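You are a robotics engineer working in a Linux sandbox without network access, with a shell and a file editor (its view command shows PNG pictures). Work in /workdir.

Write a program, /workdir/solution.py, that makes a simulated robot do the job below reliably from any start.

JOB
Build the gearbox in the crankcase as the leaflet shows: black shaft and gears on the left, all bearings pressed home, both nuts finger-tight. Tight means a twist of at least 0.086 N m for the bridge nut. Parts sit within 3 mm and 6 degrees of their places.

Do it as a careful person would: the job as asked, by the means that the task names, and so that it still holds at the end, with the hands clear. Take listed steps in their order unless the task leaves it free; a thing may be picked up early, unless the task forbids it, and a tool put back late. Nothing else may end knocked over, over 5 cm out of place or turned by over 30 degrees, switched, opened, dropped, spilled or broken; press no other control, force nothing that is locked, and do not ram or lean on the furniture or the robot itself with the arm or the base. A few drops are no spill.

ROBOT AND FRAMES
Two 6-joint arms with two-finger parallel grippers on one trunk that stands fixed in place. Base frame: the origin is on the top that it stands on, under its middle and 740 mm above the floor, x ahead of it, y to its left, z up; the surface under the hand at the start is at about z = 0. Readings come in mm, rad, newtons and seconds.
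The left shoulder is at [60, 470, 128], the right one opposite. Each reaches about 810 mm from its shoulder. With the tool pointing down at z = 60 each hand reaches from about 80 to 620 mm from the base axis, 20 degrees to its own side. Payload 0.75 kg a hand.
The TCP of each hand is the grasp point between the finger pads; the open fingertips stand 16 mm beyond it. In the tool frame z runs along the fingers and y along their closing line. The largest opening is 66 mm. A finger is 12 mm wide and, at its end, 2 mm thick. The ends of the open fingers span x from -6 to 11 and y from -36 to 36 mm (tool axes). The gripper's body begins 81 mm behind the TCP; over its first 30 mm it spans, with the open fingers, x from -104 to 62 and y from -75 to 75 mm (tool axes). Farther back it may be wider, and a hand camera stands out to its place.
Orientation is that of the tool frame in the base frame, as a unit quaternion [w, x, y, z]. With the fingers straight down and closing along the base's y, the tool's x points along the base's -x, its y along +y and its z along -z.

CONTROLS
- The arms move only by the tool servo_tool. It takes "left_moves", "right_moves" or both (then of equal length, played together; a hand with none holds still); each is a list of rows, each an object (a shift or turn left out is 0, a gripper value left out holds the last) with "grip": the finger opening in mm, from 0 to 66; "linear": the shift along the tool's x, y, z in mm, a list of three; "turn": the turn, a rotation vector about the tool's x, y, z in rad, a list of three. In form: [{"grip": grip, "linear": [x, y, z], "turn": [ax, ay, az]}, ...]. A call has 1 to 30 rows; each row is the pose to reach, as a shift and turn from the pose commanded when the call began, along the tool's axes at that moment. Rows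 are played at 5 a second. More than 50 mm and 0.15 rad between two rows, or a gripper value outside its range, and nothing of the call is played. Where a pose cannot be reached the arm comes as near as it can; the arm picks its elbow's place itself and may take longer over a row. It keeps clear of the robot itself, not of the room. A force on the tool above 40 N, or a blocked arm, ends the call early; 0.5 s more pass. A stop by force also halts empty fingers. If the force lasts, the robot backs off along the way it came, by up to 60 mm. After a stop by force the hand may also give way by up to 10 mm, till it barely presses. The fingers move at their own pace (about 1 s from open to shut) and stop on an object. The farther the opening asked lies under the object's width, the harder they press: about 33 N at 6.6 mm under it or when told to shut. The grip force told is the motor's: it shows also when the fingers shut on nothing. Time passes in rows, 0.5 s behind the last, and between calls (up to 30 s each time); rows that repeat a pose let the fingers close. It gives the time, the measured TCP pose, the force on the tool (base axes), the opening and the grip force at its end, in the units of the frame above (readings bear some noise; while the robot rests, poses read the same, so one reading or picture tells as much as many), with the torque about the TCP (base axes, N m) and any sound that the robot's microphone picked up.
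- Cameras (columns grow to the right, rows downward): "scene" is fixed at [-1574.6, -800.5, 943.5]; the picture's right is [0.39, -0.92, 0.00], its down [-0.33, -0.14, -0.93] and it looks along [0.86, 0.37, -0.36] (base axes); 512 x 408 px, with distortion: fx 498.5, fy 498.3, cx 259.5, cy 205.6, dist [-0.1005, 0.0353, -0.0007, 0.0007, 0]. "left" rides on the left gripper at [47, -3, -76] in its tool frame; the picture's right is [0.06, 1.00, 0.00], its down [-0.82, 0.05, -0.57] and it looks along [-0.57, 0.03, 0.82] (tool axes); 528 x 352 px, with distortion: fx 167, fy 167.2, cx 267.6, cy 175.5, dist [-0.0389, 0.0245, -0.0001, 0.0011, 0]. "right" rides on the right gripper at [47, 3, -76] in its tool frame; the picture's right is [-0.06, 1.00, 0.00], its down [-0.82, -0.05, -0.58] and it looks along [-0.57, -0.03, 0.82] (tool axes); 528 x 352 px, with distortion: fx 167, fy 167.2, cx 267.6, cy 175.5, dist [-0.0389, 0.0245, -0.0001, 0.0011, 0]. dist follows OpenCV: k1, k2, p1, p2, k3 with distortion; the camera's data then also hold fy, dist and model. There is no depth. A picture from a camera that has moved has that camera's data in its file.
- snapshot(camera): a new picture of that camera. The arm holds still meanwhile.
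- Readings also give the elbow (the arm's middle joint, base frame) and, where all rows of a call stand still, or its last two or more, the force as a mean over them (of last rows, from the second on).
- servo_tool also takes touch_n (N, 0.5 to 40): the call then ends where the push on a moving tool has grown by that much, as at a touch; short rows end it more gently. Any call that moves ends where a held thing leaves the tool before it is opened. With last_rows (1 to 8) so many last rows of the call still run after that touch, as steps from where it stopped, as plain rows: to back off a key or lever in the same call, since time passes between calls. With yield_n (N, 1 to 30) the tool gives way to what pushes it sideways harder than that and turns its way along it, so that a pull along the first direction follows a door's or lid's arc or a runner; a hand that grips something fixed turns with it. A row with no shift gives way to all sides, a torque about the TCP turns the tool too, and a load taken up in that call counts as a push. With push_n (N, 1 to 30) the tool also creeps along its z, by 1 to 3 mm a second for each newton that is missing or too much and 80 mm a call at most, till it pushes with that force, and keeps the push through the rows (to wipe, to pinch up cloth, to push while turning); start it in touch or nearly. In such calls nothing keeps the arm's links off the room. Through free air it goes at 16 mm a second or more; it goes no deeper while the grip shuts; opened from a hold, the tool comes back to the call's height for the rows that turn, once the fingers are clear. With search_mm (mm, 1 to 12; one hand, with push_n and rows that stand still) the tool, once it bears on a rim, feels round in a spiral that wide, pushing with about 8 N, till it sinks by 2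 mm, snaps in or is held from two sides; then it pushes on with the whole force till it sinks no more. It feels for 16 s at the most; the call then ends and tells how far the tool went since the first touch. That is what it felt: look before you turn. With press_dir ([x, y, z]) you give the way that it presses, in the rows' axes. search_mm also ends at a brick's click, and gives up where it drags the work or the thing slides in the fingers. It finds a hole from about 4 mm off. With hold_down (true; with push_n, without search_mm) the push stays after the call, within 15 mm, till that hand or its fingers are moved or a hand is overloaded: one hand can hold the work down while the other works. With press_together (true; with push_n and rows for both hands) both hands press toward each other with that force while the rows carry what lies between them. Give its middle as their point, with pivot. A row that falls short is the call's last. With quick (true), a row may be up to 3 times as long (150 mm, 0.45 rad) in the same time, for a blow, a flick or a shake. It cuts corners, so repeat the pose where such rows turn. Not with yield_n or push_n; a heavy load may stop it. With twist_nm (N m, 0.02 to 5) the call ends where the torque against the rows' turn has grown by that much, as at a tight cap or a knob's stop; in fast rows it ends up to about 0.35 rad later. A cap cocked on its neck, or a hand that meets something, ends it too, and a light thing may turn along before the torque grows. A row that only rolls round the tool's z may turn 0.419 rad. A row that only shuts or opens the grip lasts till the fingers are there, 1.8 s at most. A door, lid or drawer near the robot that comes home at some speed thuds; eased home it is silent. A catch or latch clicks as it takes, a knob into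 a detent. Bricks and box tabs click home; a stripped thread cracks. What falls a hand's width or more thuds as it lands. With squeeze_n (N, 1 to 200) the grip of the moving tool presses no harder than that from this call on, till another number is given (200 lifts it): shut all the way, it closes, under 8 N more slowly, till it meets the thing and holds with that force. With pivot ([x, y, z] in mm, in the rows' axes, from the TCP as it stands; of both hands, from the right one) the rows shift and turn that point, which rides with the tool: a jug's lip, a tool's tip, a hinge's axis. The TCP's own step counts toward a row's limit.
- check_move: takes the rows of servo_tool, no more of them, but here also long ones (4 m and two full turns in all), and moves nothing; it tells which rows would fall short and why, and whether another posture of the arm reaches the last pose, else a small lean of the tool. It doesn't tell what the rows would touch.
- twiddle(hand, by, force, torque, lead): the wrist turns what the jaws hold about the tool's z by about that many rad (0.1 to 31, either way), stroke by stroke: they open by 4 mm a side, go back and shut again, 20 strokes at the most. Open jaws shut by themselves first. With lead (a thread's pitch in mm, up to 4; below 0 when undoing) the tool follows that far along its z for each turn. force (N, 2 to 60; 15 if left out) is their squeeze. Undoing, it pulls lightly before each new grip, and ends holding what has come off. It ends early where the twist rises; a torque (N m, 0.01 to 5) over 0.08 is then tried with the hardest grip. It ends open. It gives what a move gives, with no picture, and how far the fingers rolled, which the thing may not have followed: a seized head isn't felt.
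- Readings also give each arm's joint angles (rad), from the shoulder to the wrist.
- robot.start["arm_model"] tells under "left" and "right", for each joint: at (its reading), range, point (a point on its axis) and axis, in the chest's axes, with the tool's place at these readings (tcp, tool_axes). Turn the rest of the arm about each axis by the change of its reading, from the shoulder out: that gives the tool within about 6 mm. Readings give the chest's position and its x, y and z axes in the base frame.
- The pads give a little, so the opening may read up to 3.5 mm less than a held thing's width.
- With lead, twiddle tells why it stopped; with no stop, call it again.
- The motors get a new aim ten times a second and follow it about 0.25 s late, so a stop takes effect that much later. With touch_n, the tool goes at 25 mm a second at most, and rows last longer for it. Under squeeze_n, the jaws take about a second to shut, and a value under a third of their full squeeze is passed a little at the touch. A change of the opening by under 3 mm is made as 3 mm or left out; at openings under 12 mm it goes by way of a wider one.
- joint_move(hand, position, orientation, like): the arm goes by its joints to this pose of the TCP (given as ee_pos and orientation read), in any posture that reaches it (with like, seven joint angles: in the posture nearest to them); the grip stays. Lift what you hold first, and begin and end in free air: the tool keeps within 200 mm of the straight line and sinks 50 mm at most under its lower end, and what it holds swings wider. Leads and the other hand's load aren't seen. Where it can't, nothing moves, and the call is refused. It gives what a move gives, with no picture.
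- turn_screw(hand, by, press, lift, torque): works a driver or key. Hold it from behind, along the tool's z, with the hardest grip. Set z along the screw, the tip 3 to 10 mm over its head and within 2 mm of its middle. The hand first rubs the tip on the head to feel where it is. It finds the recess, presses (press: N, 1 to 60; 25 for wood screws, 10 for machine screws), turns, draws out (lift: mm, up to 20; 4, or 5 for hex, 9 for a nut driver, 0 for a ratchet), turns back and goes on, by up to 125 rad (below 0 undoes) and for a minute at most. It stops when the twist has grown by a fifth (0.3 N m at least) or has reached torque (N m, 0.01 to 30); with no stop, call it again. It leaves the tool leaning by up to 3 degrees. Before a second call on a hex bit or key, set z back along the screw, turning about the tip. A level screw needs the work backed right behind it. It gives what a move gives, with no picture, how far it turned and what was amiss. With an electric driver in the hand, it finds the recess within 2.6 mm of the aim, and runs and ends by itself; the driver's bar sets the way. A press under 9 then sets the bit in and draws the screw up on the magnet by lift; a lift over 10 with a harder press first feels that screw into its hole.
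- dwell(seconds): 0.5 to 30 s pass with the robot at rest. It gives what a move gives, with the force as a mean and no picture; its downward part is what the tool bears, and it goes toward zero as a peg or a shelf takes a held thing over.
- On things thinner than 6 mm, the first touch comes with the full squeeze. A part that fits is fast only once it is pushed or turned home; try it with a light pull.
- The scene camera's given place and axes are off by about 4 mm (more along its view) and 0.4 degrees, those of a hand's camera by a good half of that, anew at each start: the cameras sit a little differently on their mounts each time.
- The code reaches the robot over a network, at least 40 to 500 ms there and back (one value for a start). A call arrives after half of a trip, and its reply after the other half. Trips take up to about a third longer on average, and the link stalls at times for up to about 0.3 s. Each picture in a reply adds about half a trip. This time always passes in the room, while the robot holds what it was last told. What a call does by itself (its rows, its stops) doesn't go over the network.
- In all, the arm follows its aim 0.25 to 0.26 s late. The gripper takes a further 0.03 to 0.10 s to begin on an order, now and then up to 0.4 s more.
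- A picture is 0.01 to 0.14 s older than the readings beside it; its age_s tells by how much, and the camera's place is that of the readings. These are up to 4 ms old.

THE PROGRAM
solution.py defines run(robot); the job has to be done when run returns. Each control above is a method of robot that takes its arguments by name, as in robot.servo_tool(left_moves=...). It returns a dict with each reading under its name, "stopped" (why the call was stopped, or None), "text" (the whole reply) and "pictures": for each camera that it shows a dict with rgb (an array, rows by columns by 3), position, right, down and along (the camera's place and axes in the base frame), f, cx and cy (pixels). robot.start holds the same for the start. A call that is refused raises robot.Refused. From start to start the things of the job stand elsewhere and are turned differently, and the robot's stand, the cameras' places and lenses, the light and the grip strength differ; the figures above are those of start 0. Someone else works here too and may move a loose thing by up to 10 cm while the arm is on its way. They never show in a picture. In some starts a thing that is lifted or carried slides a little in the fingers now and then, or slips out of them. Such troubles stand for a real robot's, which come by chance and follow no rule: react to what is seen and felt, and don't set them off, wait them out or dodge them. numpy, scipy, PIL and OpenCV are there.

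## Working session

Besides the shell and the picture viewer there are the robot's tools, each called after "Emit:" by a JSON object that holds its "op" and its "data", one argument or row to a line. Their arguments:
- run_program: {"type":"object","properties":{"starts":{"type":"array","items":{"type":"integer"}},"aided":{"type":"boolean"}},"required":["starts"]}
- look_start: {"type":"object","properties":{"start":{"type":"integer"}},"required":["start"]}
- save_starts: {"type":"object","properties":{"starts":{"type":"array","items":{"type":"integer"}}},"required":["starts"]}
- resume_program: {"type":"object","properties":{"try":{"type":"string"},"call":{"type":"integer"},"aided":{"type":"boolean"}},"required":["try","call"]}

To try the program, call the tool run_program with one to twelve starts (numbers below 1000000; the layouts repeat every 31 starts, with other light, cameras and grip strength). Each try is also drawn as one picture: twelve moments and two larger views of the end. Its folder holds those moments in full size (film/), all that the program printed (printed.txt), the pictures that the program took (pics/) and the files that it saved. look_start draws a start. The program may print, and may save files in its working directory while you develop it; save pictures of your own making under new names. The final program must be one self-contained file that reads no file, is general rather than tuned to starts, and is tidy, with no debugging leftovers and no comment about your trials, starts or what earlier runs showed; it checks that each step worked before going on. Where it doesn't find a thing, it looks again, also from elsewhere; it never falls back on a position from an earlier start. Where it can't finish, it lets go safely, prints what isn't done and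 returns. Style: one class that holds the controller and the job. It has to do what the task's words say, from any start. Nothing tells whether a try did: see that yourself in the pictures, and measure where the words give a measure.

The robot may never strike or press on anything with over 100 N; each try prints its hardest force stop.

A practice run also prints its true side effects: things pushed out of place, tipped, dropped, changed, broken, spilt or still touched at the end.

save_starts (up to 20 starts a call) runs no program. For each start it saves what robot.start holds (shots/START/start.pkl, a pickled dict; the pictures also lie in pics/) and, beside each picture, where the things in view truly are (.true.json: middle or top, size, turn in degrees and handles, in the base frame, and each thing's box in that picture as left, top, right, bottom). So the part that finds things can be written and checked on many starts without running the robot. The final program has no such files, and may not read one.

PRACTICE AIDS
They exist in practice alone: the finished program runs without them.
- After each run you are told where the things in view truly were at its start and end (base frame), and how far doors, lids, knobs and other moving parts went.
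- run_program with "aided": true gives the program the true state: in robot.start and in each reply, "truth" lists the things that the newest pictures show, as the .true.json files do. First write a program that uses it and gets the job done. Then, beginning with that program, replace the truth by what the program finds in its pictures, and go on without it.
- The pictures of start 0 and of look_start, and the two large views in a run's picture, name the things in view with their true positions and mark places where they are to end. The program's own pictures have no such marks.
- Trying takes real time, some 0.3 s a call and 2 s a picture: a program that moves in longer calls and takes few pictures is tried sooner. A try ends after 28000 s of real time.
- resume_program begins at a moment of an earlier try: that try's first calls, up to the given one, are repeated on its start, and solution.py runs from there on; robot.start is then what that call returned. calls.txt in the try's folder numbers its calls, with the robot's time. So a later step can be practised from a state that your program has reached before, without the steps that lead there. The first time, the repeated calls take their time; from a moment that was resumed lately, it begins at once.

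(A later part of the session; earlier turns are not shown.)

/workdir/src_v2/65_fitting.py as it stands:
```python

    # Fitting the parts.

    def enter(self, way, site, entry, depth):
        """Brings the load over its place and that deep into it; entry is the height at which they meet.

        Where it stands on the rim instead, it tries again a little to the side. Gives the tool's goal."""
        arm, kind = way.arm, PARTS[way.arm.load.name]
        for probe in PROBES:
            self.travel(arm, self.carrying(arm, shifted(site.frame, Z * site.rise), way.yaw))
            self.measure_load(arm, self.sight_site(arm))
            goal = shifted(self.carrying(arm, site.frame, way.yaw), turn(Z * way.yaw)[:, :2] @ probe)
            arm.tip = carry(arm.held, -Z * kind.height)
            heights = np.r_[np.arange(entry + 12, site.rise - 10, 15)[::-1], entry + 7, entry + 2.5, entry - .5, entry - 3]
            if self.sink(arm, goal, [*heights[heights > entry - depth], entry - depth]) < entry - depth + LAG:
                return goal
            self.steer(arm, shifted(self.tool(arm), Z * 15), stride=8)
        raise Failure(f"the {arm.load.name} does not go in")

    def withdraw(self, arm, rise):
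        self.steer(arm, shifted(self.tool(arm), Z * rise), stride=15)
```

```bash
cd /workdir; cat src/40_motion.py src/45_routes.py src/50_survey.py
```

```text
class Gearbox:
    """The controller of the two arms, and the job."""

    def __init__(self, robot):
        self.robot = robot
        self.arms = [self.new_arm(side) for side in ("left", "right")]
        self.case, self.snapped = None, False
        self.things, self.fitted, self.sightings, self.leads = [], [], [], {}
        self.far_bench, self.walls = np.zeros(FAR_BENCH.shape[:2]), []
        self.note(robot.start)
        for arm in self.arms:
            arm.command = arm.angles.copy()
            arm.mount = invert(chain(arm, arm.angles)[0]) @ camera_of(robot.start["pictures"][arm.side])

    # Moving.

    def new_arm(self, side):
        model, chest = self.robot.start["arm_model"][side], np.round(self.robot.start["chest position"])
        points = np.array(model["point"])[JOINTS] + chest
        return Record(side=side, sign=1 if side == "left" else -1, axes=unit(np.array(model["axis"])[JOINTS]),
                      points=points, zero=np.array(model["at"])[JOINTS], limits=np.array(model["range"])[JOINTS],
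                      tool=pose(model["tcp"] + chest, square(model["tool_axes"])), shoulder=points[1],
                      calibration=np.zeros(len(CALIBRATION_SPREAD)), held=None, load=None, way=None, parked=False,
                      tip=TIP * Z, ways=np.zeros(6), steps=0, fix=pose(), midline=0.0)

    def note(self, reply):
        """Takes over a reply's readings; the tool's pose gives steadier angles than the joints' own."""
        for arm in self.arms:
            w, x, y, z = reply[arm.side + "_orientation"]
            tool = pose(reply[arm.side + "_ee_pos"], Rotation.from_quat([x, y, z, w]).as_matrix())
            angles = np.array(reply[arm.side + "_joint angles"])[JOINTS]
            solved = solve_chain(arm, tool, angles)
            arm.angles = angles if solved is None else solved
            arm.width = reply[arm.side + "_gripper_width"]
            arm.force = np.array(reply[arm.side + "_wrist_force"])

    def call(self, control, **arguments):
        self.reply = getattr(self.robot, control)(**arguments)
        self.note(self.reply)
        self.snapped |= "snap" in self.reply["text"]
        return self.reply["stopped"]

    def play(self, arm, waypoints, grip=None, rest=1, stride=45.0, **options):
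        """Commands the arm through these joint angles; gives the reason if it was stopped."""
        path, arm.steps = [arm.command], 0
        for goal in waypoints:
            path += list(np.linspace(path[-1], goal, rows_between(arm, path[-1], goal, stride) + 1)[1:])
        path = path[1:] or path
        for first in range(0, len(path), 20):
            chunk = path[first:first + 20] + [path[-1]] * (rest if first + 20 >= len(path) else 0)
            origin = invert(chain(arm, arm.command)[0])
            steps = [origin @ chain(arm, angles)[0] for angles in chunk]
            rows = [{"linear": step[:3, 3].tolist(), "turn": turn_vector(step[:3, :3]).tolist()} for step in steps]
            if grip is not None:
                rows = [dict(row, grip=float(grip)) for row in rows]
            stopped = self.call("servo_tool", **{arm.side + "_moves": rows}, **options)
            arm.command = arm.angles.copy() if stopped else chunk[-1]
            if arm.load and arm.width < 5:
                thing = self.unload(arm)
                self.forget(thing)
                raise Failure(f"the {thing.name} slipped out of the fingers")
            if stopped:
                return stopped
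        return None

    def reach(self, arm, goal):
        angles = joint_angles(arm, goal, 15)
        if angles is None:
            raise Failure(f"the {arm.side} arm is at the end of its reach")
        return angles

    def shift(self, arm, goal, force=(0, 0, 0), via=(), **options):
        """Moves to the goal, each joint being commanded past it by its friction and by what the force takes."""
        angles, start = self.reach(arm, goal), via[-1] if len(via) else arm.angles
        tool, axes, points = chain(arm, angles)
        load = twists(axes, points, tool[:3, 3])[:3].T @ force / STIFFNESS
        ahead = angles + load - start
        lead = np.sign(ahead) * DEAD_BAND * (np.abs(ahead) > STILL)
        return self.play(arm, [*via, start + lead, angles + load + lead], **options)

    def steer(self, arm, goal, via=(), **options):
        """A move in free air, after which the way that each joint went tells where its command lies."""
        start = via[-1] if len(via) else arm.angles
        stopped = self.shift(arm, goal, via=via, **options)
        if not stopped and np.linalg.norm(arm.force * (.5, .5, 1)) > CONTACT:
            return "blocked"
        if not stopped:
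            arm.ways = np.sign(arm.angles - start) * (np.abs(arm.angles - start) > 2 * STILL)
            arm.command = arm.angles + np.where(arm.ways, arm.ways * DEAD_BAND,
                                                np.clip(arm.command - arm.angles, -DEAD_BAND, DEAD_BAND))
        return stopped

    def lower(self, arm, goal, *heights, **options):
        """Comes down to these heights over the goal, step by step, and gives how far it is off the last.

        The joints keep their ways, so that their slack stays the same and the scatter of the steps averages out.
        Waist and shoulder would lose a small turn in their friction; the other joints make up for them."""
        for height in heights:
            stop, start, steps = shifted(goal, Z * height), arm.angles, min(arm.steps + 1, 4)
            angles, shoulder = self.reach(arm, stop), self.reach(arm, goal)[1] - start[1]
            still = np.zeros(6, bool)
            still[0] = abs(angles[0] - start[0]) < (1.5 if steps == 1 else 4) * DEAD_BAND[0]
            still[1] = shoulder > -3 * DEAD_BAND[1] and (angles[1] < start[1] if arm.ways[1] > 0 else shoulder < DEAD_BAND[1])
            tool, axes, points = chain(arm, angles + arm.calibration[5:11])
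            slopes = twists(axes, points, carry(tool, arm.tip)) * np.array([1, 1, 1, 20, 20, 20])[:, None]
            angles[~still] += np.linalg.lstsq(slopes[:, ~still], slopes @ ((angles - start) * still), rcond=None)[0]
            ways = np.where(np.abs(angles - start) > REVERSAL, np.sign(angles - start), arm.ways)
            ways[1] = 1 if shoulder > -3 * DEAD_BAND[1] else -1
            arm.ways = np.where(still, arm.ways, ways)
            held = np.r_[(arm.command[0] + start[0]) / 2, arm.command[1:]]
            self.play(arm, [np.where(still, held, angles + ways * DEAD_BAND)], **{"stride": 10, **options})
            going = ((arm.angles - start) * ways > 2 * STILL) & ~still
            slack = arm.command - arm.angles
            error = ways * going * DEAD_BAND - slack
            arm.command = np.where(going | (DEAD_BAND < DEAD_BAND[0]), arm.command + error / np.r_[1, [steps] * 5],
                                   arm.angles + np.clip(slack, -DEAD_BAND, DEAD_BAND))
            arm.steps = steps
        return carry(self.tool(arm), arm.tip) - carry(stop, arm.tip)

    # Keeping clear.

    def fixtures(self, hollow=False):
        """The solids of the robot and the gearbox; hollow leaves out the crankcase's body."""
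        found = [solid(pose(600 * Z), 50, 600)]
        for arm in self.arms:
            foot = arm.shoulder * (1, 1, 0)
            found += [solid(pose(foot + 75 * Z), 115, 75), solid(pose(foot + 190 * Z), 85, 190)]
        if self.case is not None:
            for side in (STUD_Y, -STUD_Y):
                found += [solid(self.case @ pose((0, side, top)), radius, top) for radius, top in ((10, PILLAR_Z), (4, STUD_Z))]
            if not hollow:
                found += [solid(self.case @ pose((-4, 0, RIM_Z)), 20, RIM_Z, 85, 175),
                          solid(self.case @ pose((106, 44, RIM_Z)), 20, RIM_Z, 78, 96),
                          solid(self.case @ pose((0, 0, 12)), 2, 12, 146, 226)]
        return found + [body for thing in self.fitted for body in solids_of(PARTS[thing.name], thing.frame)]

    def solids(self, skip=None, hollow=False):
        """All that stands on the bench, as far as it is known."""
        found = self.fixtures(hollow) + self.walls
        for thing in self.things:
            if thing is not skip and not any(thing is arm.load for arm in self.arms):
                found += solids_of(PARTS[thing.name], thing.frame)
        return np.array(found)

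    def shape(self, arm, width):
        """Balls that fill the hand and its load, in the tool's frame."""
        if arm.load is None:
            return hand_balls(width)
        return np.r_[hand_balls(width), carry_balls(arm.held, balls_of(PARTS[arm.load.name]))]

    def raised(self, arm, angles, height):
        """The joint angles with the hand and its load over that height, drawn in if need be."""
        tool = true_tool(arm, angles)
        balls = carry_balls(tool, self.shape(arm, arm.width))
        rise = max(0, height - (balls[:, 2] - balls[:, 3]).min())
        inward = unit((arm.shoulder - tool[:3, 3]) * (1, 1, 0))
        for drawn in range(0, 200, 20):
            found = joint_angles(arm, shifted(tool, Z * rise + inward * drawn))
            if found is not None:
                return found
        return angles

    def home(self, arm):
        return tool_pose(arm.shoulder * (1, 1, 0) + (270, -40 * arm.sign, 265), 0)

    def travel(self, arm, goal, grip=None, room=-np.inf):
        """Goes to a pose by the lowest route that keeps clear of everything, if it has that room; tells whether it did."""
        angles = joint_angles(arm, goal)
        if angles is None:
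            return False
        solids, shape = np.r_[self.solids(), [solid(pose(), 3000, 100)]], self.shape(arm, max(arm.width, grip or 0))

        def gap(posture):
            return clearance(arm_balls(arm, posture, shape), solids)

        def spare(via):
            """How far the route keeps off, beyond the margin; next to its ends the margin is less."""
            stops = [arm.angles, *via, angles]
            path = np.vstack([np.linspace(a, b, 2 + rows_between(arm, a, b, 18)) for a, b in zip(stops, stops[1:])])
            return min(gap(posture) for posture in path) - min(MARGIN, gap(stops[0]) - 2, gap(angles) - 2)

        if gap(angles) < room:
            return False
        for other in self.arms:
            if other is not arm and not other.parked:
                self.park(other)
        routes = [[]]
        for height in ROUTE_HEIGHTS:
            up, over = self.raised(arm, arm.angles, height), self.raised(arm, angles, height)
            routes += [[up], [over], [up, over]]
        routes.append([up, joint_angles(arm, self.home(arm)), over])
        via = next((route for route in routes if spare(route) > 0), None)
        arm.parked = False
        stops = [stop for stop in (max(routes, key=spare) if via is None else via) for _ in range(2)]
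        return not self.steer(arm, goal, via=stops, rest=3, grip=grip)

    def park(self, arm):
        arm.parked = True
        self.travel(arm, self.home(arm))
        arm.parked = True

    # Looking and calibrating.

    def look(self, arm):
        """A new picture of the arm's camera, with where that camera truly is."""
        picture = self.robot.snapshot(camera=arm.side)["pictures"][arm.side]
        angles = solve_chain(arm, camera_of(picture) @ invert(arm.mount), arm.angles)
        if angles is not None:
            arm.angles = angles
        lens = Record(focal=np.array([picture["f"], picture["fy"]]), centre=np.array([picture["cx"], picture["cy"]]),
                      distortion=picture["dist"])
        rgb = np.asarray(picture["rgb"], np.float32)
        view = Record(arm=arm, angles=arm.angles, width=arm.width, camera=true_camera(arm, arm.angles)[0], lens=lens, rgb=rgb,
                      colours=against_bench(rgb), screens=np.array(self.fixtures(hollow=True)))
        view.clear = clear_of_fingers(view)
        return view

    def look_from(self, arm, position, yaw, lean=0.0, roll=0.0):
        goal = tool_pose(position, yaw, lean) @ pose(axes=turn(X * roll))
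        return self.look(arm) if self.travel(arm, goal) else None

    def record(self, view, marks, rays):
        """Keeps rays to bolt holes (by number) or parts for the calibration, and fits it anew."""
        if marks:
            self.sightings.append(Record(arm=view.arm, angles=view.angles, marks=marks, rays=np.array(rays)))
            self.calibrate()
            view.camera = true_camera(view.arm, view.angles)[0]

    def calibrate(self):
        """Fits both arms' errors and the places of the crankcase and the parts to all the sightings."""
        size = len(CALIBRATION_SPREAD)
        parts = {id(mark): mark for seen in self.sightings for mark in seen.marks if isinstance(mark, Record)}
        columns = {key: 2 * size + 3 + 2 * index for index, key in enumerate(parts)}
        spread = np.r_[CALIBRATION_SPREAD, CALIBRATION_SPREAD, np.full(3 + 2 * len(parts), 1e3)]
        for scale in (8, 2, .8, .8):
            normal, pull = np.diag(spread ** -2), np.zeros(len(spread))
            pull[:2 * size] = -np.concatenate([arm.calibration for arm in self.arms]) / spread[:2 * size] ** 2
            holes = bolt_holes(self.case)
            for seen in self.sightings:
                camera, slopes = true_camera(seen.arm, seen.angles)
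                points = np.array([mark.frame[:3, 3] if id(mark) in parts else holes[mark] for mark in seen.marks])
                rays = seen.rays @ camera[:3, :3].T
                hits = camera[:3, 3] + rays * ((points[:, 2] - camera[2, 3]) / rays[:, 2])[:, None]
                doubt = np.linalg.norm(hits - camera[:3, 3], axis=1) / -rays[:, 2] / 900 + .15
                weights = robust(np.linalg.norm(points - hits, axis=1), scale * doubt / .4) / doubt
                for axis in (0, 1):
                    rows, first = np.zeros((len(points), len(spread))), 0 if seen.arm is self.arms[0] else size
                    rows[:, first:first + size] = plane_slopes(camera, hits, np.eye(3)[[axis] * len(hits)]) @ slopes
                    for row, mark, point in zip(rows, seen.marks, points):
                        if id(mark) in parts:
                            row[columns[id(mark)] + axis] = -1
                        else:
                            row[2 * size + axis] = -1
                            row[2 * size + 2] = -np.cross(Z, point - self.case[:3, 3])[axis]
                    rows *= weights[:, None]
                    normal += rows.T @ rows
                    pull += rows.T @ ((points - hits)[:, axis] * weights)
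            change = np.linalg.solve(normal, pull)
            for index, arm in enumerate(self.arms):
                arm.calibration = arm.calibration + change[index * size:(index + 1) * size]
            x, y, yaw = change[2 * size:2 * size + 3]
            self.case = nudged(self.case, np.array([x, y, 0, 0, 0, yaw]))
            for key, part in parts.items():
                part.frame = shifted(part.frame, np.r_[change[columns[key]:columns[key] + 2], 0])

    def sight_case(self, view):
        """Records the bolt holes that show in the view; gives their number."""
        if self.case is not None and sum(seen.arm is view.arm for seen in self.sightings) >= 3:
            rays = track_bolt_holes(view, self.case, 8)
        else:
            centre = np.r_[CASE_AHEAD, view.camera[1, 3], 0] if self.case is None else self.case[:3, 3]
            match = match_bolt_holes(view, centre, 230)
            if match is None:
                return 0
            rays = match[1]
            if self.case is None:
                self.case = match[0]
        self.record(view, list(rays), list(rays.values()))
        return len(rays)

    def sight_rings(self, view):
        """Lists the ringed parts that show in the view, and records them."""
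        found = self.list_rings(view, RINGED)
        self.record(view, [thing for thing, _ in found], [rays_to(view, frame[:3, 3]) for _, frame in found])

    def find_case(self, arm):
        """Scans along the bench till the crankcase's holes show."""
        first = [] if self.case is None else [self.case[1, 3]] * 2
        for index, side in enumerate(first + [arm.sign * side for side in (60, -60, 180, 0, 120, -120, 260, -180)]):
            for swing in (-.6, .9):
                view = self.look_at(np.array([CASE_AHEAD, side, RIM_Z]), arm.sign * swing * (1 + index % 2), [arm], 150)
                if view and self.sight_case(view):
                    return True
        return False

    def survey(self, arm):
        """Views of the crankcase and of the arm's half of the bench, with the wrist turned all ways."""
        if not self.find_case(arm):
            raise Failure("the crankcase was not found")
        views = []
        for ahead, side, swing, lean, roll in CASE_STANDS + BENCH_STANDS:
            if (ahead, side, swing, lean, roll) in CASE_STANDS:
                point = carry(self.case, (ahead, arm.sign * side, RIM_Z))
                view = self.look_at(point, arm.sign * swing, [arm], 135, lean, arm.sign * roll)
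            else:
                view = self.look_from(arm, (ahead, arm.sign * side, 170), arm.sign * swing, lean, arm.sign * roll)
            if view:
                self.sight_case(view)
                self.sight_rings(view)
                views.append(view)
        return views
```

```bash
cd /workdir; cat src/52_finding.py src/55_planning.py src/60_handling.py
```

```text
    # Finding the parts.

    def sight_bench(self, view):
        """Puts up walls where the far side of the bench is hidden, as by the leaflet."""
        seen = in_sight(view, FAR_BENCH) & (np.linalg.norm(FAR_BENCH - view.camera[:3, 3], axis=2) < 500)
        self.far_bench += seen * (sample(view, tinted(view.colours, BENCH_TINT), FAR_BENCH) - .4)
        hidden = ndimage.binary_opening(self.far_bench <= 0, np.ones((5, 9)))
        self.walls = []
        for first in range(0, hidden.shape[1], 4):
            rows = np.flatnonzero(hidden[:, first:first + 4].any(1))
            if len(rows):
                foot = pose(FAR_BENCH[rows[0], first:first + 4].mean(0), turn(Y * LEAFLET_LEAN))
                self.walls.append(solid(foot @ pose((25, 0, 310)), 5, 310, 55, 45))

    def confirm(self, view, name, frame):
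        """A loose part's pose, put right by its edges, or None; and how well it fits."""
        return measure(view, PARTS[name], [frame], FLAT if frame[2, 2] > .9999 else ASKEW)

    def vacant(self, name, frame):
        """Whether a part could be in this place, which nothing else takes up."""
        return gaps_to(middle(PARTS[name], frame)[None], self.solids())[0] > 0

    def list_rings(self, view, names):
        """Enters those of these ringed parts that show in the view into the list; gives each with its pose as seen."""
        found = []
        for name, _, guess in rings_in(view, names, view.camera[:3, 3] * (1, 1, 0), min(300, 1.2 * view.camera[2, 3])):
            frame, _ = self.confirm(view, name, guess)
            if frame is not None:
                alike = [thing for thing in self.loose(name) if np.linalg.norm(thing.frame[:3, 3] - frame[:3, 3]) < 25]
                if not alike and self.vacant(name, frame):
                    alike = [thing_of(name, frame)]
                    self.things += alike
                found += [(thing, frame) for thing in alike[:1]]
        return found

    def guesses(self, views, name, points):
        """Lists of (score, frame) for a part, the likelier ways for it to stand first, each with the fit that settles it."""
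        kind = PARTS[name]
        if "shaft" in name:
            frames = [resting(kind, carry(board.frame, (x + slip, 0, 0)) * (1, 1, 0) + BOARD_FOOT * Z)
                      for board in self.loose("board") for x in (-BOARD_HOLE, BOARD_HOLE) for slip in (0, -7, 7)]
            axis = -Z * np.linspace(10, 60, 6)[None, :, None]
            yield 1.05, [(np.nan_to_num(fuse(views, kind.tint, carry(frame, axis))).mean() - .35, frame) for frame in frames]
            yield 1.05, shapes_in(views, kind, 0, points)
            yield .9, [shape for raised in (0, .25) for shape in shapes_in(views, kind, side_tilt(kind) - raised, points)]
        else:
            yield 1.0, shapes_in(views, kind, 0, points)

    def agreement(self, views, name, frame):
        """A part's pose, put right in the view that fits best, and how well a second view bears it out."""
        kind = PARTS[name]
        clearest = sorted(views, key=lambda view: -merit(view, middle(kind, frame)))[:4]
        fitted, _ = max((self.confirm(view, name, frame) for view in clearest), key=lambda fit: fit[1])
        if fitted is None:
            return frame, 0.0
        return fitted, np.mean(sorted(measure(view, kind, [fitted], SAME)[1] for view in clearest)[-2:])

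    def list_shapes(self, views, name, points):
        """Enters the missing parts of that name into the list, if their silhouettes show on a grid of the bench.

        Gives the places where they show less clearly."""
        fits = []
        for sure, shapes in self.guesses(views, name, points):
            for score, frame in [shape for shape in sorted(shapes, key=lambda shape: -shape[0]) if self.vacant(name, shape[1])][:6]:
                frame, share = self.agreement(views, name, frame)
                fits.append((share + score / 2, frame))
                DEBUG.append((name, score, share, frame))
            fits.sort(key=lambda fit: -fit[0])
            for score, frame in fits:
                if score > sure and self.missing(name) and self.vacant(name, frame):
                    self.things.append(thing_of(name, frame))
            if not self.missing(name):
                break
        return [middle(PARTS[name], frame) * (1, 1, 0) for _, frame in fits if self.vacant(name, frame)]

    def loose(self, name):
        return [thing for thing in self.things if thing.name == name]

    def missing(self, name):
        return PARTS[name].count > sum(thing.name == name for thing in self.things + self.fitted)

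    def forget(self, thing):
        self.things = [other for other in self.things if other is not thing]
        self.leads[thing.name] = [middle(PARTS[thing.name], thing.frame) * (1, 1, 0)]

    def look_at(self, point, swing=0.0, arms=None, height=155, lean=0.0, roll=0.0):
        """A view from over a point, from the side that swing chooses; None where no arm gets there."""
        for arm in arms or sorted(self.arms, key=lambda arm: np.linalg.norm(point - arm.shoulder)):
            x, y, _ = point - arm.shoulder
            for more, turned in ((0, 0), (.25, 0), (0, 1), (0, -1), (.5, 0), (.75, 0), (.5, -swing)):
                goal = tool_pose(point, np.arctan2(y, x), lean + more) @ pose(axes=turn(X * roll) @ turn(-Z * (swing + turned)))
                if self.travel(arm, goal @ pose(-Z * height / np.cos(lean + more)), grip=OPEN, room=10):
                    return self.look(arm)
        return None

    def search(self, name):
        """Looks for the missing parts of that name, first where they are likely to be; tells whether all were found."""
        likely, views = self.leads.get(name, []), []
        centre = likely[0] if self.fitted and likely else self.case[:3, 3]
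        others = [point for point in grid((320, 0, 0), 680, 170).reshape(-1, 3) if 100 < point[0] < 600]
        for index, point in enumerate(likely + sorted(others, key=lambda point: np.linalg.norm(point - centre))):
            for swing in (.8, -.8, 2.2) if index < len(likely) else (.8, -.8):
                view = self.missing(name) and self.look_at(point, swing)
                if view:
                    views.append(view)
                    self.sight_bench(view)
                    self.list_rings(view, list(filter(self.missing, RINGED)))
                    if not PARTS[name].rings:
                        self.list_shapes(views[-6:], name, grid(point, 260, MAP_STEP))
        return not self.missing(name)

    def explore(self):
        """Calibrates the arms and lists what lies on the bench."""
        views = [view for arm in self.arms for view in self.survey(arm)]
        for view in views:
            view.camera = true_camera(view.arm, view.angles)[0]
            self.sight_bench(view)
        bench = grid((350, 0, 0), 760, MAP_STEP)
        for name in SHAPED:
            self.leads[name] = self.list_shapes(views, name, bench[np.abs(bench[:, 0, 0] - 350) < 330])[:2]

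    # Choosing the arm and its grip.

    def best_grip(self, way, kind, frame, rise, solids, floor=None):
        """The cost and the yaw of the best way to hold a part in this place and up to rise over it."""
        arm, hand, best = way.arm, hand_balls(opening(kind)), (np.inf, None)
        for yaw in np.arange(0, 2 * np.pi - .01, np.pi if kind.length or lies(frame) else np.pi / 12):
            goal, lift = grip_pose(kind, frame, yaw, way, floor)
            if (carry(goal, BODY[:, :3])[:, 2] - BODY[:, 3]).min() < 8:
                continue
            gap = clearance(np.vstack([carry_balls(shifted(goal, Z * up), hand) for up in np.arange(0, rise, 15)]), solids)
            cost = 20 / (gap + .5) + way.upright * np.arccos(min(1, -goal[2, 2])) ** 2 + .1 * lift ** 2 if gap > 0 else np.inf
            if cost < best[0]:
                low, high = (joint_angles(arm, shifted(goal, Z * up)) for up in (0, rise - lift))
                if low is not None and high is not None:
                    best = min(best, (cost + strain(arm, high), yaw), key=lambda entry: entry[0])
        return best

    def fittings(self, step, leans):
        """The ways to put a part in its place, cheapest first."""
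        solids, found = self.solids(hollow=True), []
        for arm in self.arms:
            for lean in leans:
                way = Record(arm=arm, lean=lean, depth=step.depth, upright=step.upright)
                cost, way.yaw = self.best_grip(way, PARTS[step.name], step.frame, step.rise, solids, step.floor)
                way.cost, way.upright = 2 * cost, 0
                if way.yaw is not None:
                    found.append(way)
        if not found:
            raise Failure(f"the place of the {step.name} is out of reach")
        return sorted(found, key=lambda way: way.cost)

    def best_pick(self, thing, frame, ways):
        """Of the ways to set a thing down, the one that is best with picking it up in that place: cost, yaw, way."""
        solids, best = self.solids(thing, lowest(PARTS[thing.name], frame) > 20), (np.inf, None, None)
        for way in ways:
            if way.cost < best[0]:
                cost, yaw = self.best_grip(way, PARTS[thing.name], frame, thing.rise, solids, thing.floor)
                best = min(best, (cost + way.cost, yaw, way), key=lambda entry: entry[0])
        return best

    def free_spots(self, thing, arms):
        """Poses on the bench with room for a thing, those that suit both arms first. Shafts are laid on their side."""
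        kind, solids, found = PARTS[thing.name], self.solids(thing), []
        balls, tilt = balls_of(kind), side_tilt(kind) if kind.height > 3 * kind.radius else 0
        for point in grid((270, 0, 0), 420, 30).reshape(-1, 3):
            reaches = [np.linalg.norm((point - arm.shoulder)[:2]) for arm in arms]
            if 100 < point[0] < 450 and abs(point[1]) < 430 and 230 < min(reaches) and max(reaches) < 600:
                x, y, _ = arms[1].shoulder - point
                for yaw in np.arctan2(y, x) + np.array([0, .5, -.5] if kind.length or tilt else [0]):
                    frame = resting(kind, point, yaw, tilt)
                    gap = clearance(carry_balls(frame, balls), solids)
                    if gap > 12:
                        found.append((max(max(reaches), 380) + 2500 / min(gap, 60), frame))
        return [frame for _, frame in sorted(found, key=lambda entry: entry[0])]

    def best_spot(self, thing, lift, ways):
        """Where to set down a thing that is held that way, to be fitted in one of these: cost, yaw, spot."""
        solids, best, tried = self.solids(thing), (np.inf, None, None), 0
        for spot in self.free_spots(thing, (lift.arm, ways[0].arm))[:60]:
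            cost, yaw = self.best_grip(lift, PARTS[thing.name], spot, HOVER, solids)
            if cost < best[0] - ways[0].cost:
                best = min(best, (cost + self.best_pick(thing, spot, ways)[0], yaw, spot), key=lambda entry: entry[0])
            tried += best[0] < np.inf
            if tried > 10:
                break
        return best

    def relay(self, thing, ways):
        """Brings a thing to a free spot from which it can be fitted in one of these ways."""
        kind, picks = PARTS[thing.name], []
        solids = self.solids(thing, lowest(kind, thing.frame) > 20)
        for arm in self.arms:
            for lean in RELAY_LEANS + SIDE_LEANS:
                lift = Record(arm=arm, lean=lean, depth=kind.depth, upright=3)
                picks.append((*self.best_grip(lift, kind, thing.frame, thing.rise, solids, thing.floor), lift))
        for cost, yaw, lift in sorted(picks, key=lambda pick: pick[0]):
            if cost < np.inf:
                _, down, spot = self.best_spot(thing, lift, ways)
                if spot is not None:
                    self.take(thing, lift, yaw)
                    self.put_down(lift.arm, spot, down)
                    return
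        raise Failure(f"the {thing.name} cannot be reached")

    def fetch(self, step):
        """Takes the step's part into the hand that is to fit it; gives the way to fit it."""
        if not self.search(step.name) and not self.loose(step.name):
            raise Failure(f"the {step.name} was not found")
        ways = self.fittings(step, step.leans)
        picks = [(*self.best_pick(thing, thing.frame, ways), thing) for thing in self.loose(step.name)]
        cost, yaw, way, thing = min(picks, key=lambda pick: (lowest(PARTS[step.name], pick[3].frame) < 20, pick[0]))
        if cost > ways[0].cost + step.relay:
            self.relay(thing, ways)
            cost, yaw, way = self.best_pick(thing, thing.frame, ways)
        if way is None:
            raise Failure(f"the {step.name} lies awkwardly")
        self.take(thing, way, yaw)
        return way

    # Picking up and carrying.

    def tool(self, arm):
        return true_tool(arm, arm.angles)

    def withdraw(self, arm, rise):
        self.steer(arm, shifted(self.tool(arm), Z * rise), stride=12)

    def take(self, thing, way, yaw):
        """Picks up a thing that is about where the list has it."""
        arm, kind = way.arm, PARTS[thing.name]
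        depth = kind.radius if lies(thing.frame) else way.depth
        hover = shifted(grip_pose(kind, thing.frame, yaw, way)[0], Z * max(thing.rise, depth + 15))
        if not self.travel(arm, hover, grip=opening(kind)):
            raise Failure(f"the way to the {thing.name} is blocked")
        frame, _ = self.confirm(self.look(arm), thing.name, thing.frame)
        if frame is None:
            self.forget(thing)
            raise Failure(f"the {thing.name} is not where it was")
        thing.frame, goal = frame, grip_pose(kind, frame, yaw, way, thing.floor)[0]
        if abs(self.lower(arm, goal, *np.arange(depth + 8, thing.rise - 15, 15)[:0:-1], depth + 8, *np.linspace(depth + 2, 0, 2 + int(depth / 15)))[2]) > .8:
            self.lower(arm, goal, 0)
        self.play(arm, [], grip=0, rest=3, squeeze_n=200)
        if abs(arm.width + 1.5 - kind.width) > 3:
            self.play(arm, [], grip=opening(kind), rest=2)
            self.withdraw(arm, max(thing.rise, depth + 15))
            self.forget(thing)
            raise Failure(f"the {thing.name} was missed")
        arm.load, arm.way, arm.held = thing, way, invert(self.tool(arm)) @ frame
        arm.held[1, 3] = arm.midline
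        self.withdraw(arm, thing.rise)
        thing.floor, thing.rise = None, HOVER

    def carrying(self, arm, frame, yaw):
        """The tool's pose, about at this yaw to the frame, that holds its load in the frame's place."""
        axis = DOWN @ arm.held[:3, 2]
        tool = pose(axes=turn(Z * yaw) @ turn(unit(np.cross(axis, Z) + 1e-9) * np.arccos(min(1, axis[2]))) @ DOWN)
        if PARTS[arm.load.name].length:
            tool = pose(axes=turn(-Z * wrap(heading(tool @ arm.held), np.pi))) @ tool
        return frame @ shifted(tool, -(tool @ arm.held)[:3, 3])

    def measure_load(self, arm, view):
        """Notes how the load sits in the fingers, where it may have swivelled or slid; tells whether it was seen."""
        kind, tool = PARTS[arm.load.name], view.camera @ invert(true_mount(arm))
        pads = tool @ pose((kind.pad, 0, TIP))
        frames = [shifted(pads @ pose(axes=turn(Y * swivel)) @ invert(pads) @ tool @ arm.held, -Z * slide)
                  for slide in (0, 4, 8) for swivel in (0, .25, -.25)]
        frame, _ = measure(view, kind, frames, IN_HAND, pads)
        if frame is not None:
            arm.held = invert(tool) @ frame
            if kind.rings:
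                arm.midline = (arm.midline + arm.held[1, 3]) / 2
        return frame is not None

    def bring(self, arm, frame, rise, yaw):
        """Carries the load to that height over the frame's place, looks at it, and gives the tool's goal."""
        if not self.travel(arm, self.carrying(arm, shifted(frame, Z * rise), yaw)):
            raise Failure(f"the way of the {arm.load.name} is blocked")
        self.measure_load(arm, self.sight_site(arm))
        return self.carrying(arm, frame, yaw)

    def unload(self, arm):
        thing = arm.load
        thing.frame, arm.load, arm.tip = self.tool(arm) @ arm.held, None, TIP * Z
        return thing

    def let_go(self, arm, spare):
        """Opens the fingers by that much more than their load's width; gives the thing."""
        thing = self.unload(arm)
        self.play(arm, [], grip=min(OPEN, PARTS[thing.name].width + spare), rest=2)
        return thing

    def put_down(self, arm, frame, yaw):
        """Sets the load down on the bench."""
        goal = self.bring(arm, frame, HOVER, yaw)
        arm.fix = pose()
        self.sink(arm, goal, (6, max(-.5, 1 - tip_height(goal, arm.width))))
        thing = self.let_go(arm, 12)
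        thing.frame = shifted(frame, (thing.frame - frame)[:3, 3] * (1, 1, 0))
        self.withdraw(arm, HOVER)

    def sight_site(self, arm):
        """Looks at the bolt holes from where the hand is, and notes the move that puts the arm's model right."""
        view = self.look(arm)
        rays, believed = track_bolt_holes(view, self.case, 4), view.camera
        if len(rays) >= 2:
            view.camera, _ = refine_camera(view, np.array(list(rays.values())), bolt_holes(self.case)[list(rays)],
                                           [1] * 3 + [.003] * 3)
        arm.fix = believed @ invert(view.camera)
        return view

    def sink(self, arm, goal, heights):
        """Comes down through these heights over the goal till something is in the way; gives the height reached."""
        for height in heights:
            for _ in range(3):
                lag = self.lower(arm, arm.fix @ goal, height)[2]
                if lag < LAG or arm.force[2] > BEARING:
                    break
            if lag > LAG:
                break
        return height + lag

    def push(self, arm, goal, force):
        """Presses straight down at the goal, slowly harder till something snaps, and lifts off."""
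        goal = arm.fix @ goal
        self.lower(arm, goal, 6, 1.5)
        angles = self.reach(arm, goal)
        tool, axes, points = chain(arm, angles)
        load = -twists(axes, points, carry(tool, arm.tip))[2] / STIFFNESS
        start = arm.command + angles - arm.angles
        for level in np.arange(0, force - 1, 5):
            stopped = self.play(arm, [start + load * (level + more) for more in (2.5, 5)], rest=2)
            if stopped or self.snapped:
                break
        DEBUG.append(level + 5)
        self.shift(arm, shifted(goal, 10 * Z), via=[] if stopped else [start], stride=10)
```

```bash
cd /workdir; cat src/65_fitting.py src/70_job.py dev.py devrun.py vw.py
```

```text
    # Fitting the parts.

    def insert(self, way, step):
        """Lowers the load into its place. On a rim it tries again a little aside, on teeth a little turned."""
        arm, kind, height = way.arm, PARTS[step.name], step.rise
        self.bring(arm, step.frame, step.rise, way.yaw)
        for probe in PROBES:
            goal = shifted(self.carrying(arm, step.frame, way.yaw), np.r_[probe * step.probe, 0])
            arm.tip = carry(arm.held, -Z * kind.height)
            release = max(step.release, (step.floor or 0) + .4 - tip_height(goal, kind.width))
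            heights = np.r_[np.arange(step.entry + 12, height, 13)[::-1], step.entry + np.array([7, 2.5, -.5, -3, -6])]
            heights = np.r_[heights, [height for height in (42, 33, 24, 15, 11.5, 9, 5) if height < heights[-1] - 2]]
            heights = np.r_[heights[heights > release + 1.5], release]
            height = self.sink(arm, goal, heights)
            for twist in TWISTS:
                if not release + step.slack < height < step.mesh:
                    break
                self.withdraw(arm, 3)
                turned = step.frame @ pose(axes=turn(Z * twist)) @ invert(step.frame) @ goal
                height = self.sink(arm, turned, heights[heights < height + 2])
            if height < release + step.slack and self.sits_level(arm):
                return
            rise = max(6, step.entry + 15 - height)
            self.withdraw(arm, rise)
            self.measure_load(arm, self.sight_site(arm))
            height += rise
        self.withdraw(arm, max(0, step.rise - height))
        raise Failure(f"the {step.name} does not go in")

    def sits_level(self, arm):
        """Whether the load is still level; one that has met something off its middle swivels between the fingers."""
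        kind = PARTS[arm.load.name]
        if not (kind.rings or kind.length) or not self.measure_load(arm, self.sight_site(arm)):
            return True
        return tilt_of(self.tool(arm) @ arm.held) < (.035 if kind.length else .17)

    def inspect(self, arm, step):
        """The pose of the step's part against its place, if it shows on its axis there or somewhat higher."""
        frames = [shifted(step.frame, Z * up) for up in np.arange(0, min(step.entry, 45) + 3, 4)]
        frame, _ = measure(self.sight_site(arm), PARTS[step.name], frames, ASKEW if step.floor else ON_AXIS)
        if frame is None:
            return None
        offset = invert(step.frame) @ frame
        return offset if np.hypot(*middle(PARTS[step.name], offset)[:2]) < 3 and -3 < offset[2, 3] < step.entry + 4 else None

    def check(self, step):
        """The same, looking from as many sides as it takes."""
        for swing in (0, 1.2, -1.2):
            view = self.look_at(step.frame[:3, 3], swing, height=max(step.rise + 10, 165 - step.frame[2, 3]))
            offset = view and self.inspect(view.arm, step)
            if offset is not None:
                return offset
        return None

    def review(self, arm, step):
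        """The same for a part that ought to be there, beginning from where the hand is."""
        offset = self.inspect(arm, step)
        if offset is None:
            offset = self.check(step)
        if offset is None:
            raise Failure(f"the {step.name} does not show in its place")
        return offset

    def press(self, step, offset, force):
        """Presses a part down with both fingertips; a tilted one with one of them on its high side. Gives its new offset."""
        kind, way = PARTS[step.name], self.fittings(step, [0])[0]
        arm, yaw = way.arm, way.yaw
        if tilt_of(offset) > .08 and not kind.length:
            yaw += wrap(np.arctan2(offset[1, 2], offset[0, 2]) + np.pi / 2 - yaw, np.pi)
        goal = grip_pose(kind, shifted(step.frame, Z * max(offset[2, 3], 0)), yaw, Record(depth=0, lean=0))[0]
        if self.travel(arm, shifted(goal, Z * 25), grip=2 if "shaft" in step.name else np.clip(kind.width - 10, 18, 26)):
            self.sight_site(arm)
            self.push(arm, goal, force)
            self.withdraw(arm, 15)
        return self.review(arm, step)

    def tighten(self, step, offset):
        """Runs a nut down its stud till it stops twice running at the torque. Gives its new offset."""
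        kind, way, stops = PARTS[step.name], self.fittings(step, [0])[0], 0
        arm, top = way.arm, offset[2, 3]
        for _ in range(8):
            goal = grip_pose(kind, shifted(step.frame, Z * np.clip(top, 0, 8)), way.yaw, way)[0]
            self.travel(arm, shifted(goal, Z * 25), grip=opening(kind))
            self.sight_site(arm)
            self.lower(arm, arm.fix @ goal, 14, 7, 2, 0)
            stopped = self.call("twiddle", hand=arm.side, by=2 if stops else 14, lead=PITCH, torque=TORQUE)
            arm.command = arm.angles.copy()
            self.play(arm, [], grip=opening(kind))
            self.withdraw(arm, 25)
            offset = self.review(arm, step)
            top = offset[2, 3]
            stops = stops + 1 if stopped and "twist" in stopped and top < 2 else 0
            if stops == 2:
                return offset
        raise Failure("the nut does not tighten")

    def set_in(self, step):
        """Fetches the step's part, puts it in and lets go. Gives its offset."""
        way = self.fetch(step)
        arm, step.begun, self.snapped = way.arm, True, False
        self.insert(way, step)
        self.forget(self.let_go(arm, 4 if step.floor else 7))
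        self.withdraw(arm, max(step.depth + 15, step.rise - PARTS[step.name].height))
        return self.review(arm, step)

    def fit(self, step):
        """Does one step of the leaflet, or what is left of it, and checks it."""
        offset = self.check(step) if step.begun and self.missing(step.name) else None
        if offset is None:
            offset = self.set_in(step)
        if offset[2, 3] > step.stuck or tilt_of(offset) > (.11 if step.floor else .3):
            self.things.append(thing_of(step.name, step.frame @ offset, step.floor, max(20, step.rise - offset[2, 3])))
            raise Failure(f"the {step.name} has stuck on its way in")
        if step.name == "nut":
            offset = self.tighten(step, offset)
        elif step.floor:
            for force in (35, 45):
                offset = offset if self.snapped else self.press(step, offset, force)
            if not self.snapped:
                raise Failure(f"the {step.name} does not snap home")
        elif offset[2, 3] > 1.5 or tilt_of(offset) > .08:
            offset = self.press(step, offset, 15)
        if offset[2, 3] > 3.5:
            raise Failure(f"the {step.name} is not in its place")
        self.fitted.append(thing_of(step.name, step.frame))

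    # The job.

    def recover(self, step):
        """After a step that failed: sets down what a hand still holds."""
        for arm in self.arms:
            if arm.load:
                _, yaw, spot = self.best_spot(arm.load, arm.way, self.fittings(step, step.leans))
                if spot is None:
                    raise Failure(f"there is no room to set the {arm.load.name} down")
                self.put_down(arm, spot, yaw)

    def clear_fallen(self, step):
        """Lays a shaft that lies on its side where it is easy to take, since it may hide or pin another part."""
        for thing in self.loose(step.name):
            if lies(thing.frame):
                place = thing.frame[:3, 3] * (1, 1, 0)
                self.relay(thing, self.fittings(step, step.leans))
                view = self.look_at(place)
                if view:
                    self.list_rings(view, list(filter(self.missing, RINGED)))

    def attempt(self, action, step):
        """Tries an action again and again; tells whether it worked."""
        for _ in range(ATTEMPTS):
            try:
                self.recover(step)
                action(step)
                return True
            except Failure as failure:
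                print(f"Trying again: {failure}.")
        return False

    def build(self):
        """Gives the steps that could not be done."""
        steps = leaflet_steps()
        self.explore()
        for step in steps:
            step.frame = self.case @ step.place
        for step in steps:
            if "shaft" in step.name:
                self.search(step.name)
                self.attempt(self.clear_fallen, step)
        for step in steps:
            self.search(step.name)
        for index, step in enumerate(steps):
            if not self.attempt(self.fit, step):
                return steps[index:]
        return []

    def run(self):
        try:
            left = [step.name for step in self.build()]
        except (Failure, self.robot.Refused) as failure:
            left = [f"all that follows ({failure})"]
        for arm in self.arms:
            self.park(arm)
        print("Not fitted: " + ", ".join(left) + "." if left else "The gearbox is built.")


def run(robot):
    Gearbox(robot).run()
"""dev wrapper for whole runs: logs, keeps views, saves a state before each attempt; can resume."""
import sys,glob,traceback
from devrun import *
from gearbox import *
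import gearbox
np.set_printoptions(precision=1)
TN={'large bearing':'large bearing','small bearing':'small bearing','spacer':'brass spacer','white gear':'white ringed silver gear','sprocket':'front sprocket','nut':'bridge nut','bridge':'bearing bridge','main shaft':'main shaft','output shaft':'output shaft','board':'board'}
for c in('red','yellow','blue'):
    for b in('silver','black'): TN[f'{c} {b} gear']=f'{c} ringed {b} gear'
def truth(job,name): return [(t['centre'],t.get('tilt'),t.get('yaw')) for t in (job.robot.truth or []) if TN[name] in t['name']]
def fdesc(name,f): return '%s %s tilt %.0f yaw %.0f'%(name,middle(PARTS[name],f).round(1),np.degrees(np.arccos(min(1,f[2,2]))),np.degrees(np.arctan2(f[1,2],f[0,2]) if lies(f) else heading(f)))
class Dev(Gearbox):
    verbose=False; resumed=False
    def L(s,*a): log(s.robot.n,'t=%.0f'%s.robot.t,*a)
    def explore(s):
        if s.resumed: return
        t=time.process_time(); Gearbox.explore(s); s.L('EXPLORED cpu %.0f'%(time.process_time()-t),'case',s.case[:3,3],'missing',[k for k in PARTS if s.missing(k)])
        for t in s.things: log('    ',fdesc(t.name,t.frame))
    def attempt(s,action,step):
        key=(action.__name__,step.name,round(step.place[1,3]))
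        s.__dict__.setdefault('done_keys',[])
        if key in s.done_keys: return True
        def logged(step):
            t=time.process_time(); s.L('BEGIN',*key)
            try: action(step)
            except Failure as f: s.L('FAILURE',f,truth(s,step.name)); raise
            s.L('OK',*key,'cpu %.0f'%(time.process_time()-t),truth(s,step.name) if key[0]=='fit' else '')
        save(s,str(key)); ok=Gearbox.attempt(s,logged,step)
        if ok: s.done_keys.append(key)
        return ok
    def take(s,thing,way,yaw):
        s.L('take',way.arm.side,fdesc(thing.name,thing.frame),'grip yaw %.2f lean %.2f'%(wrap(yaw),way.lean)); Gearbox.take(s,thing,way,yaw); s.L('  width %.1f'%way.arm.width)
    def put_down(s,arm,frame,yaw):
        s.L('put_down',arm.side,fdesc(arm.load.name,frame)); Gearbox.put_down(s,arm,frame,yaw)
    def measure_load(s,a,v):
        old=a.held; ok=Gearbox.measure_load(s,a,v); h=a.held
        s.L('  held',*((h[:3,3]-old[:3,3],np.degrees(turn_vector(h[:3,:3]@old[:3,:3].T))) if ok else ('NOT SEEN',)),'mid',middle(PARTS[a.load.name],invert(a.fix)@s.tool(a)@h)-s.case[:3,3],truth(s,a.load.name)); return ok
    def sink(s,arm,goal,heights):
        h=Gearbox.sink(s,arm,goal,heights); s.L('  sink to %.1f of %.1f'%(h,heights[-1]),arm.force,carry(s.tool(arm),arm.tip)[:2]-carry(arm.fix@goal,arm.tip)[:2]); return h
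    def push(s,arm,goal,force):
        Gearbox.push(s,arm,goal,force); s.L('  push',arm.side,force,'snapped',s.snapped,'at',DEBUG[-1])
    def inspect(s,arm,step,*a,**k):
        f=Gearbox.inspect(s,arm,step,*a,**k); s.L('  inspect',None if f is None else (f[:3,3],'tilt %.0f'%np.degrees(tilt_of(f))));return f
    def look_at(s,point,*a,**k):
        v=Gearbox.look_at(s,point,*a,**k); hasattr(s,'done_keys') and s.L('  look_at',point,v and v.arm.side); return v
    def travel(s,arm,goal,*a,**k):
        ok=Gearbox.travel(s,arm,goal,*a,**k)
        if not ok and 'room' not in k: s.L('  travel FAILED',arm.side,goal[:3,3],arm.force)
        return ok
def go(robot,state=None,cls=Dev,**attrs):
    if state: job=load(cls,robot,'/workdir/runs/'+state); job.resumed=True
    else: job=cls(Proxy(robot))
    job.__dict__.update(attrs); keep_views(job)
    try: job.run()
    except Exception: log(traceback.format_exc()); print(traceback.format_exc()[-600:])
    job.L('END'); save(job,'end'); return job
"""dev wrapper: logs every call, pickles state for resume."""
import numpy as np, pickle, time, os, json, traceback
np.set_printoptions(linewidth=200,suppress=True,precision=2)
LOG=open('log.txt','w')
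def log(*a): print(*a,file=LOG,flush=True)
class Proxy:
    def __init__(s,robot,n=0): s._r=robot; s.start=robot.start; s.Refused=robot.Refused; s.n=n; s.texts=open('texts.txt','w'); s.t=0; s.truth=robot.start.get('truth')
    def __getattr__(s,name):
        f=getattr(s._r,name)
        def g(**kw):
            s.n+=1
            try: r=f(**kw)
            except s.Refused as e:
                log(s.n,'REFUSED',name,e); raise
            s.t=r.get('t',s.t)
            if r.get('truth'): s.truth=r['truth']
            print('###',s.n,name,{k:(len(v) if k.endswith('moves') else v) for k,v in kw.items()},'\n',r['text'],file=s.texts,flush=True)
            if r.get('stopped'): log(s.n,'STOPPED',name,r['stopped'])
            return r
        return g
def save(job,tag=''):
    d={k:v for k,v in job.__dict__.items() if k not in('robot','reply')}
    pickle.dump((job.robot.n,d),open(f'state_{job.robot.n:04d}.pkl','wb')); log(job.robot.n,'STATE',tag,'t=%.0f'%job.robot.t)
def load(cls,robot,path):
    n,d=pickle.load(open(path,'rb')); job=cls.__new__(cls); job.__dict__.update(d); job.robot=Proxy(robot,n); return job
def keep_views(job):
    """store every view (small) for offline work"""
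    os.makedirs('views',exist_ok=True); cls=type(job); look=cls.look
    def look2(s,arm):
        v=look(s,arm)
        pickle.dump(dict(n=s.robot.n,side=arm.side,angles=v.angles,camera=v.camera,lens=v.lens,rgb=v.rgb.astype(np.uint8),width=arm.width,arm=arm,others=[a.angles for a in s.arms],case=s.case,screens=v.screens,truth=s.robot.truth),open(f'views/{s.robot.n:04d}.pkl','wb'))
        return v
    cls.look=look2
import pickle,glob,numpy as np,cv2
from gearbox import *
from mont import mont
np.set_printoptions(linewidth=200,suppress=True,precision=2)
def getv(f):
    d=pickle.load(open(f,'rb')); v=Record(**d); v.img=v.rgb; v.rgb=v.rgb.astype(np.float32); v.colours=against_bench(v.rgb); v.clear=clear_of_fingers(v)
    if 'screens' not in d: v.screens=np.array([solid(pose(600*Z),50,600)]+([] if v.case is None else [solid(v.case@pose((0,s,t)),r,t) for s in(STUD_Y,-STUD_Y) for r,t in((10,100),(4,124))]))
    return v
def views(run,lo=0,hi=9999): return [getv(f) for f in sorted(glob.glob(f'/workdir/runs/{run}/views/*.pkl')) if lo<=int(f[-8:-4])<=hi]
def show(vs,cols=3,scale=1,crop=None,out='/workdir/v/a.png'): mont([v.img for v in vs],out,cols=cols,scale=scale,rot=True,crop=crop,labels=[str(v.n) for v in vs])
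if __name__=='__main__':
    import sys
    a=sys.argv; vs=views(a[1],int(a[2]),int(a[3])); mode=a[4] if len(a)>4 else ''
    if mode=='z': show(vs,cols=4,scale=1.9,crop=(165,60,365,250))
    elif mode=='s': show(vs,cols=4,scale=.72)
    else: show(vs)
    print([v.n for v in vs])
def fixed(v,spread=(1,1,1,.003,.003,.003)):
    rays=track_bolt_holes(v,v.case,4)
    if len(rays)>=2: v.camera,miss=refine_camera(v,np.array(list(rays.values())),bolt_holes(v.case)[list(rays)],list(spread))
    return len(rays)
def overlay(v,pts,S=4,half=45,gamma=.7,centre=None,others=()):
    px=project(v,pts); c=np.rint((px.min(0)+px.max(0))/2 if centre is None else centre).astype(int)
    M=np.float32([[S,0,(half-c[0])*S],[0,S,(half-c[1])*S]])
    im=cv2.warpAffine((255*(v.rgb/255)**gamma).astype(np.uint8),M,(2*half*S,2*half*S),flags=cv2.INTER_CUBIC)
    for P,col in [(pts,(255,0,255))]+list(others):
        for p in (project(v,P)-c+half)*S: cv2.circle(im,tuple(int(x) for x in np.rint(p)),1,col,-1)
    im=np.ascontiguousarray(im[::-1,::-1]); cv2.putText(im,str(v.n),(3,14),0,.5,(255,0,255)); return im
def sheet(ims,cols=4,out='/workdir/v/a.png'):
    ims=list(ims); ims+=[np.zeros_like(ims[0])]*(-len(ims)%cols)
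    cv2.imwrite(out,np.vstack([np.hstack(ims[i:i+cols]) for i in range(0,len(ims),cols)])[...,::-1])
```

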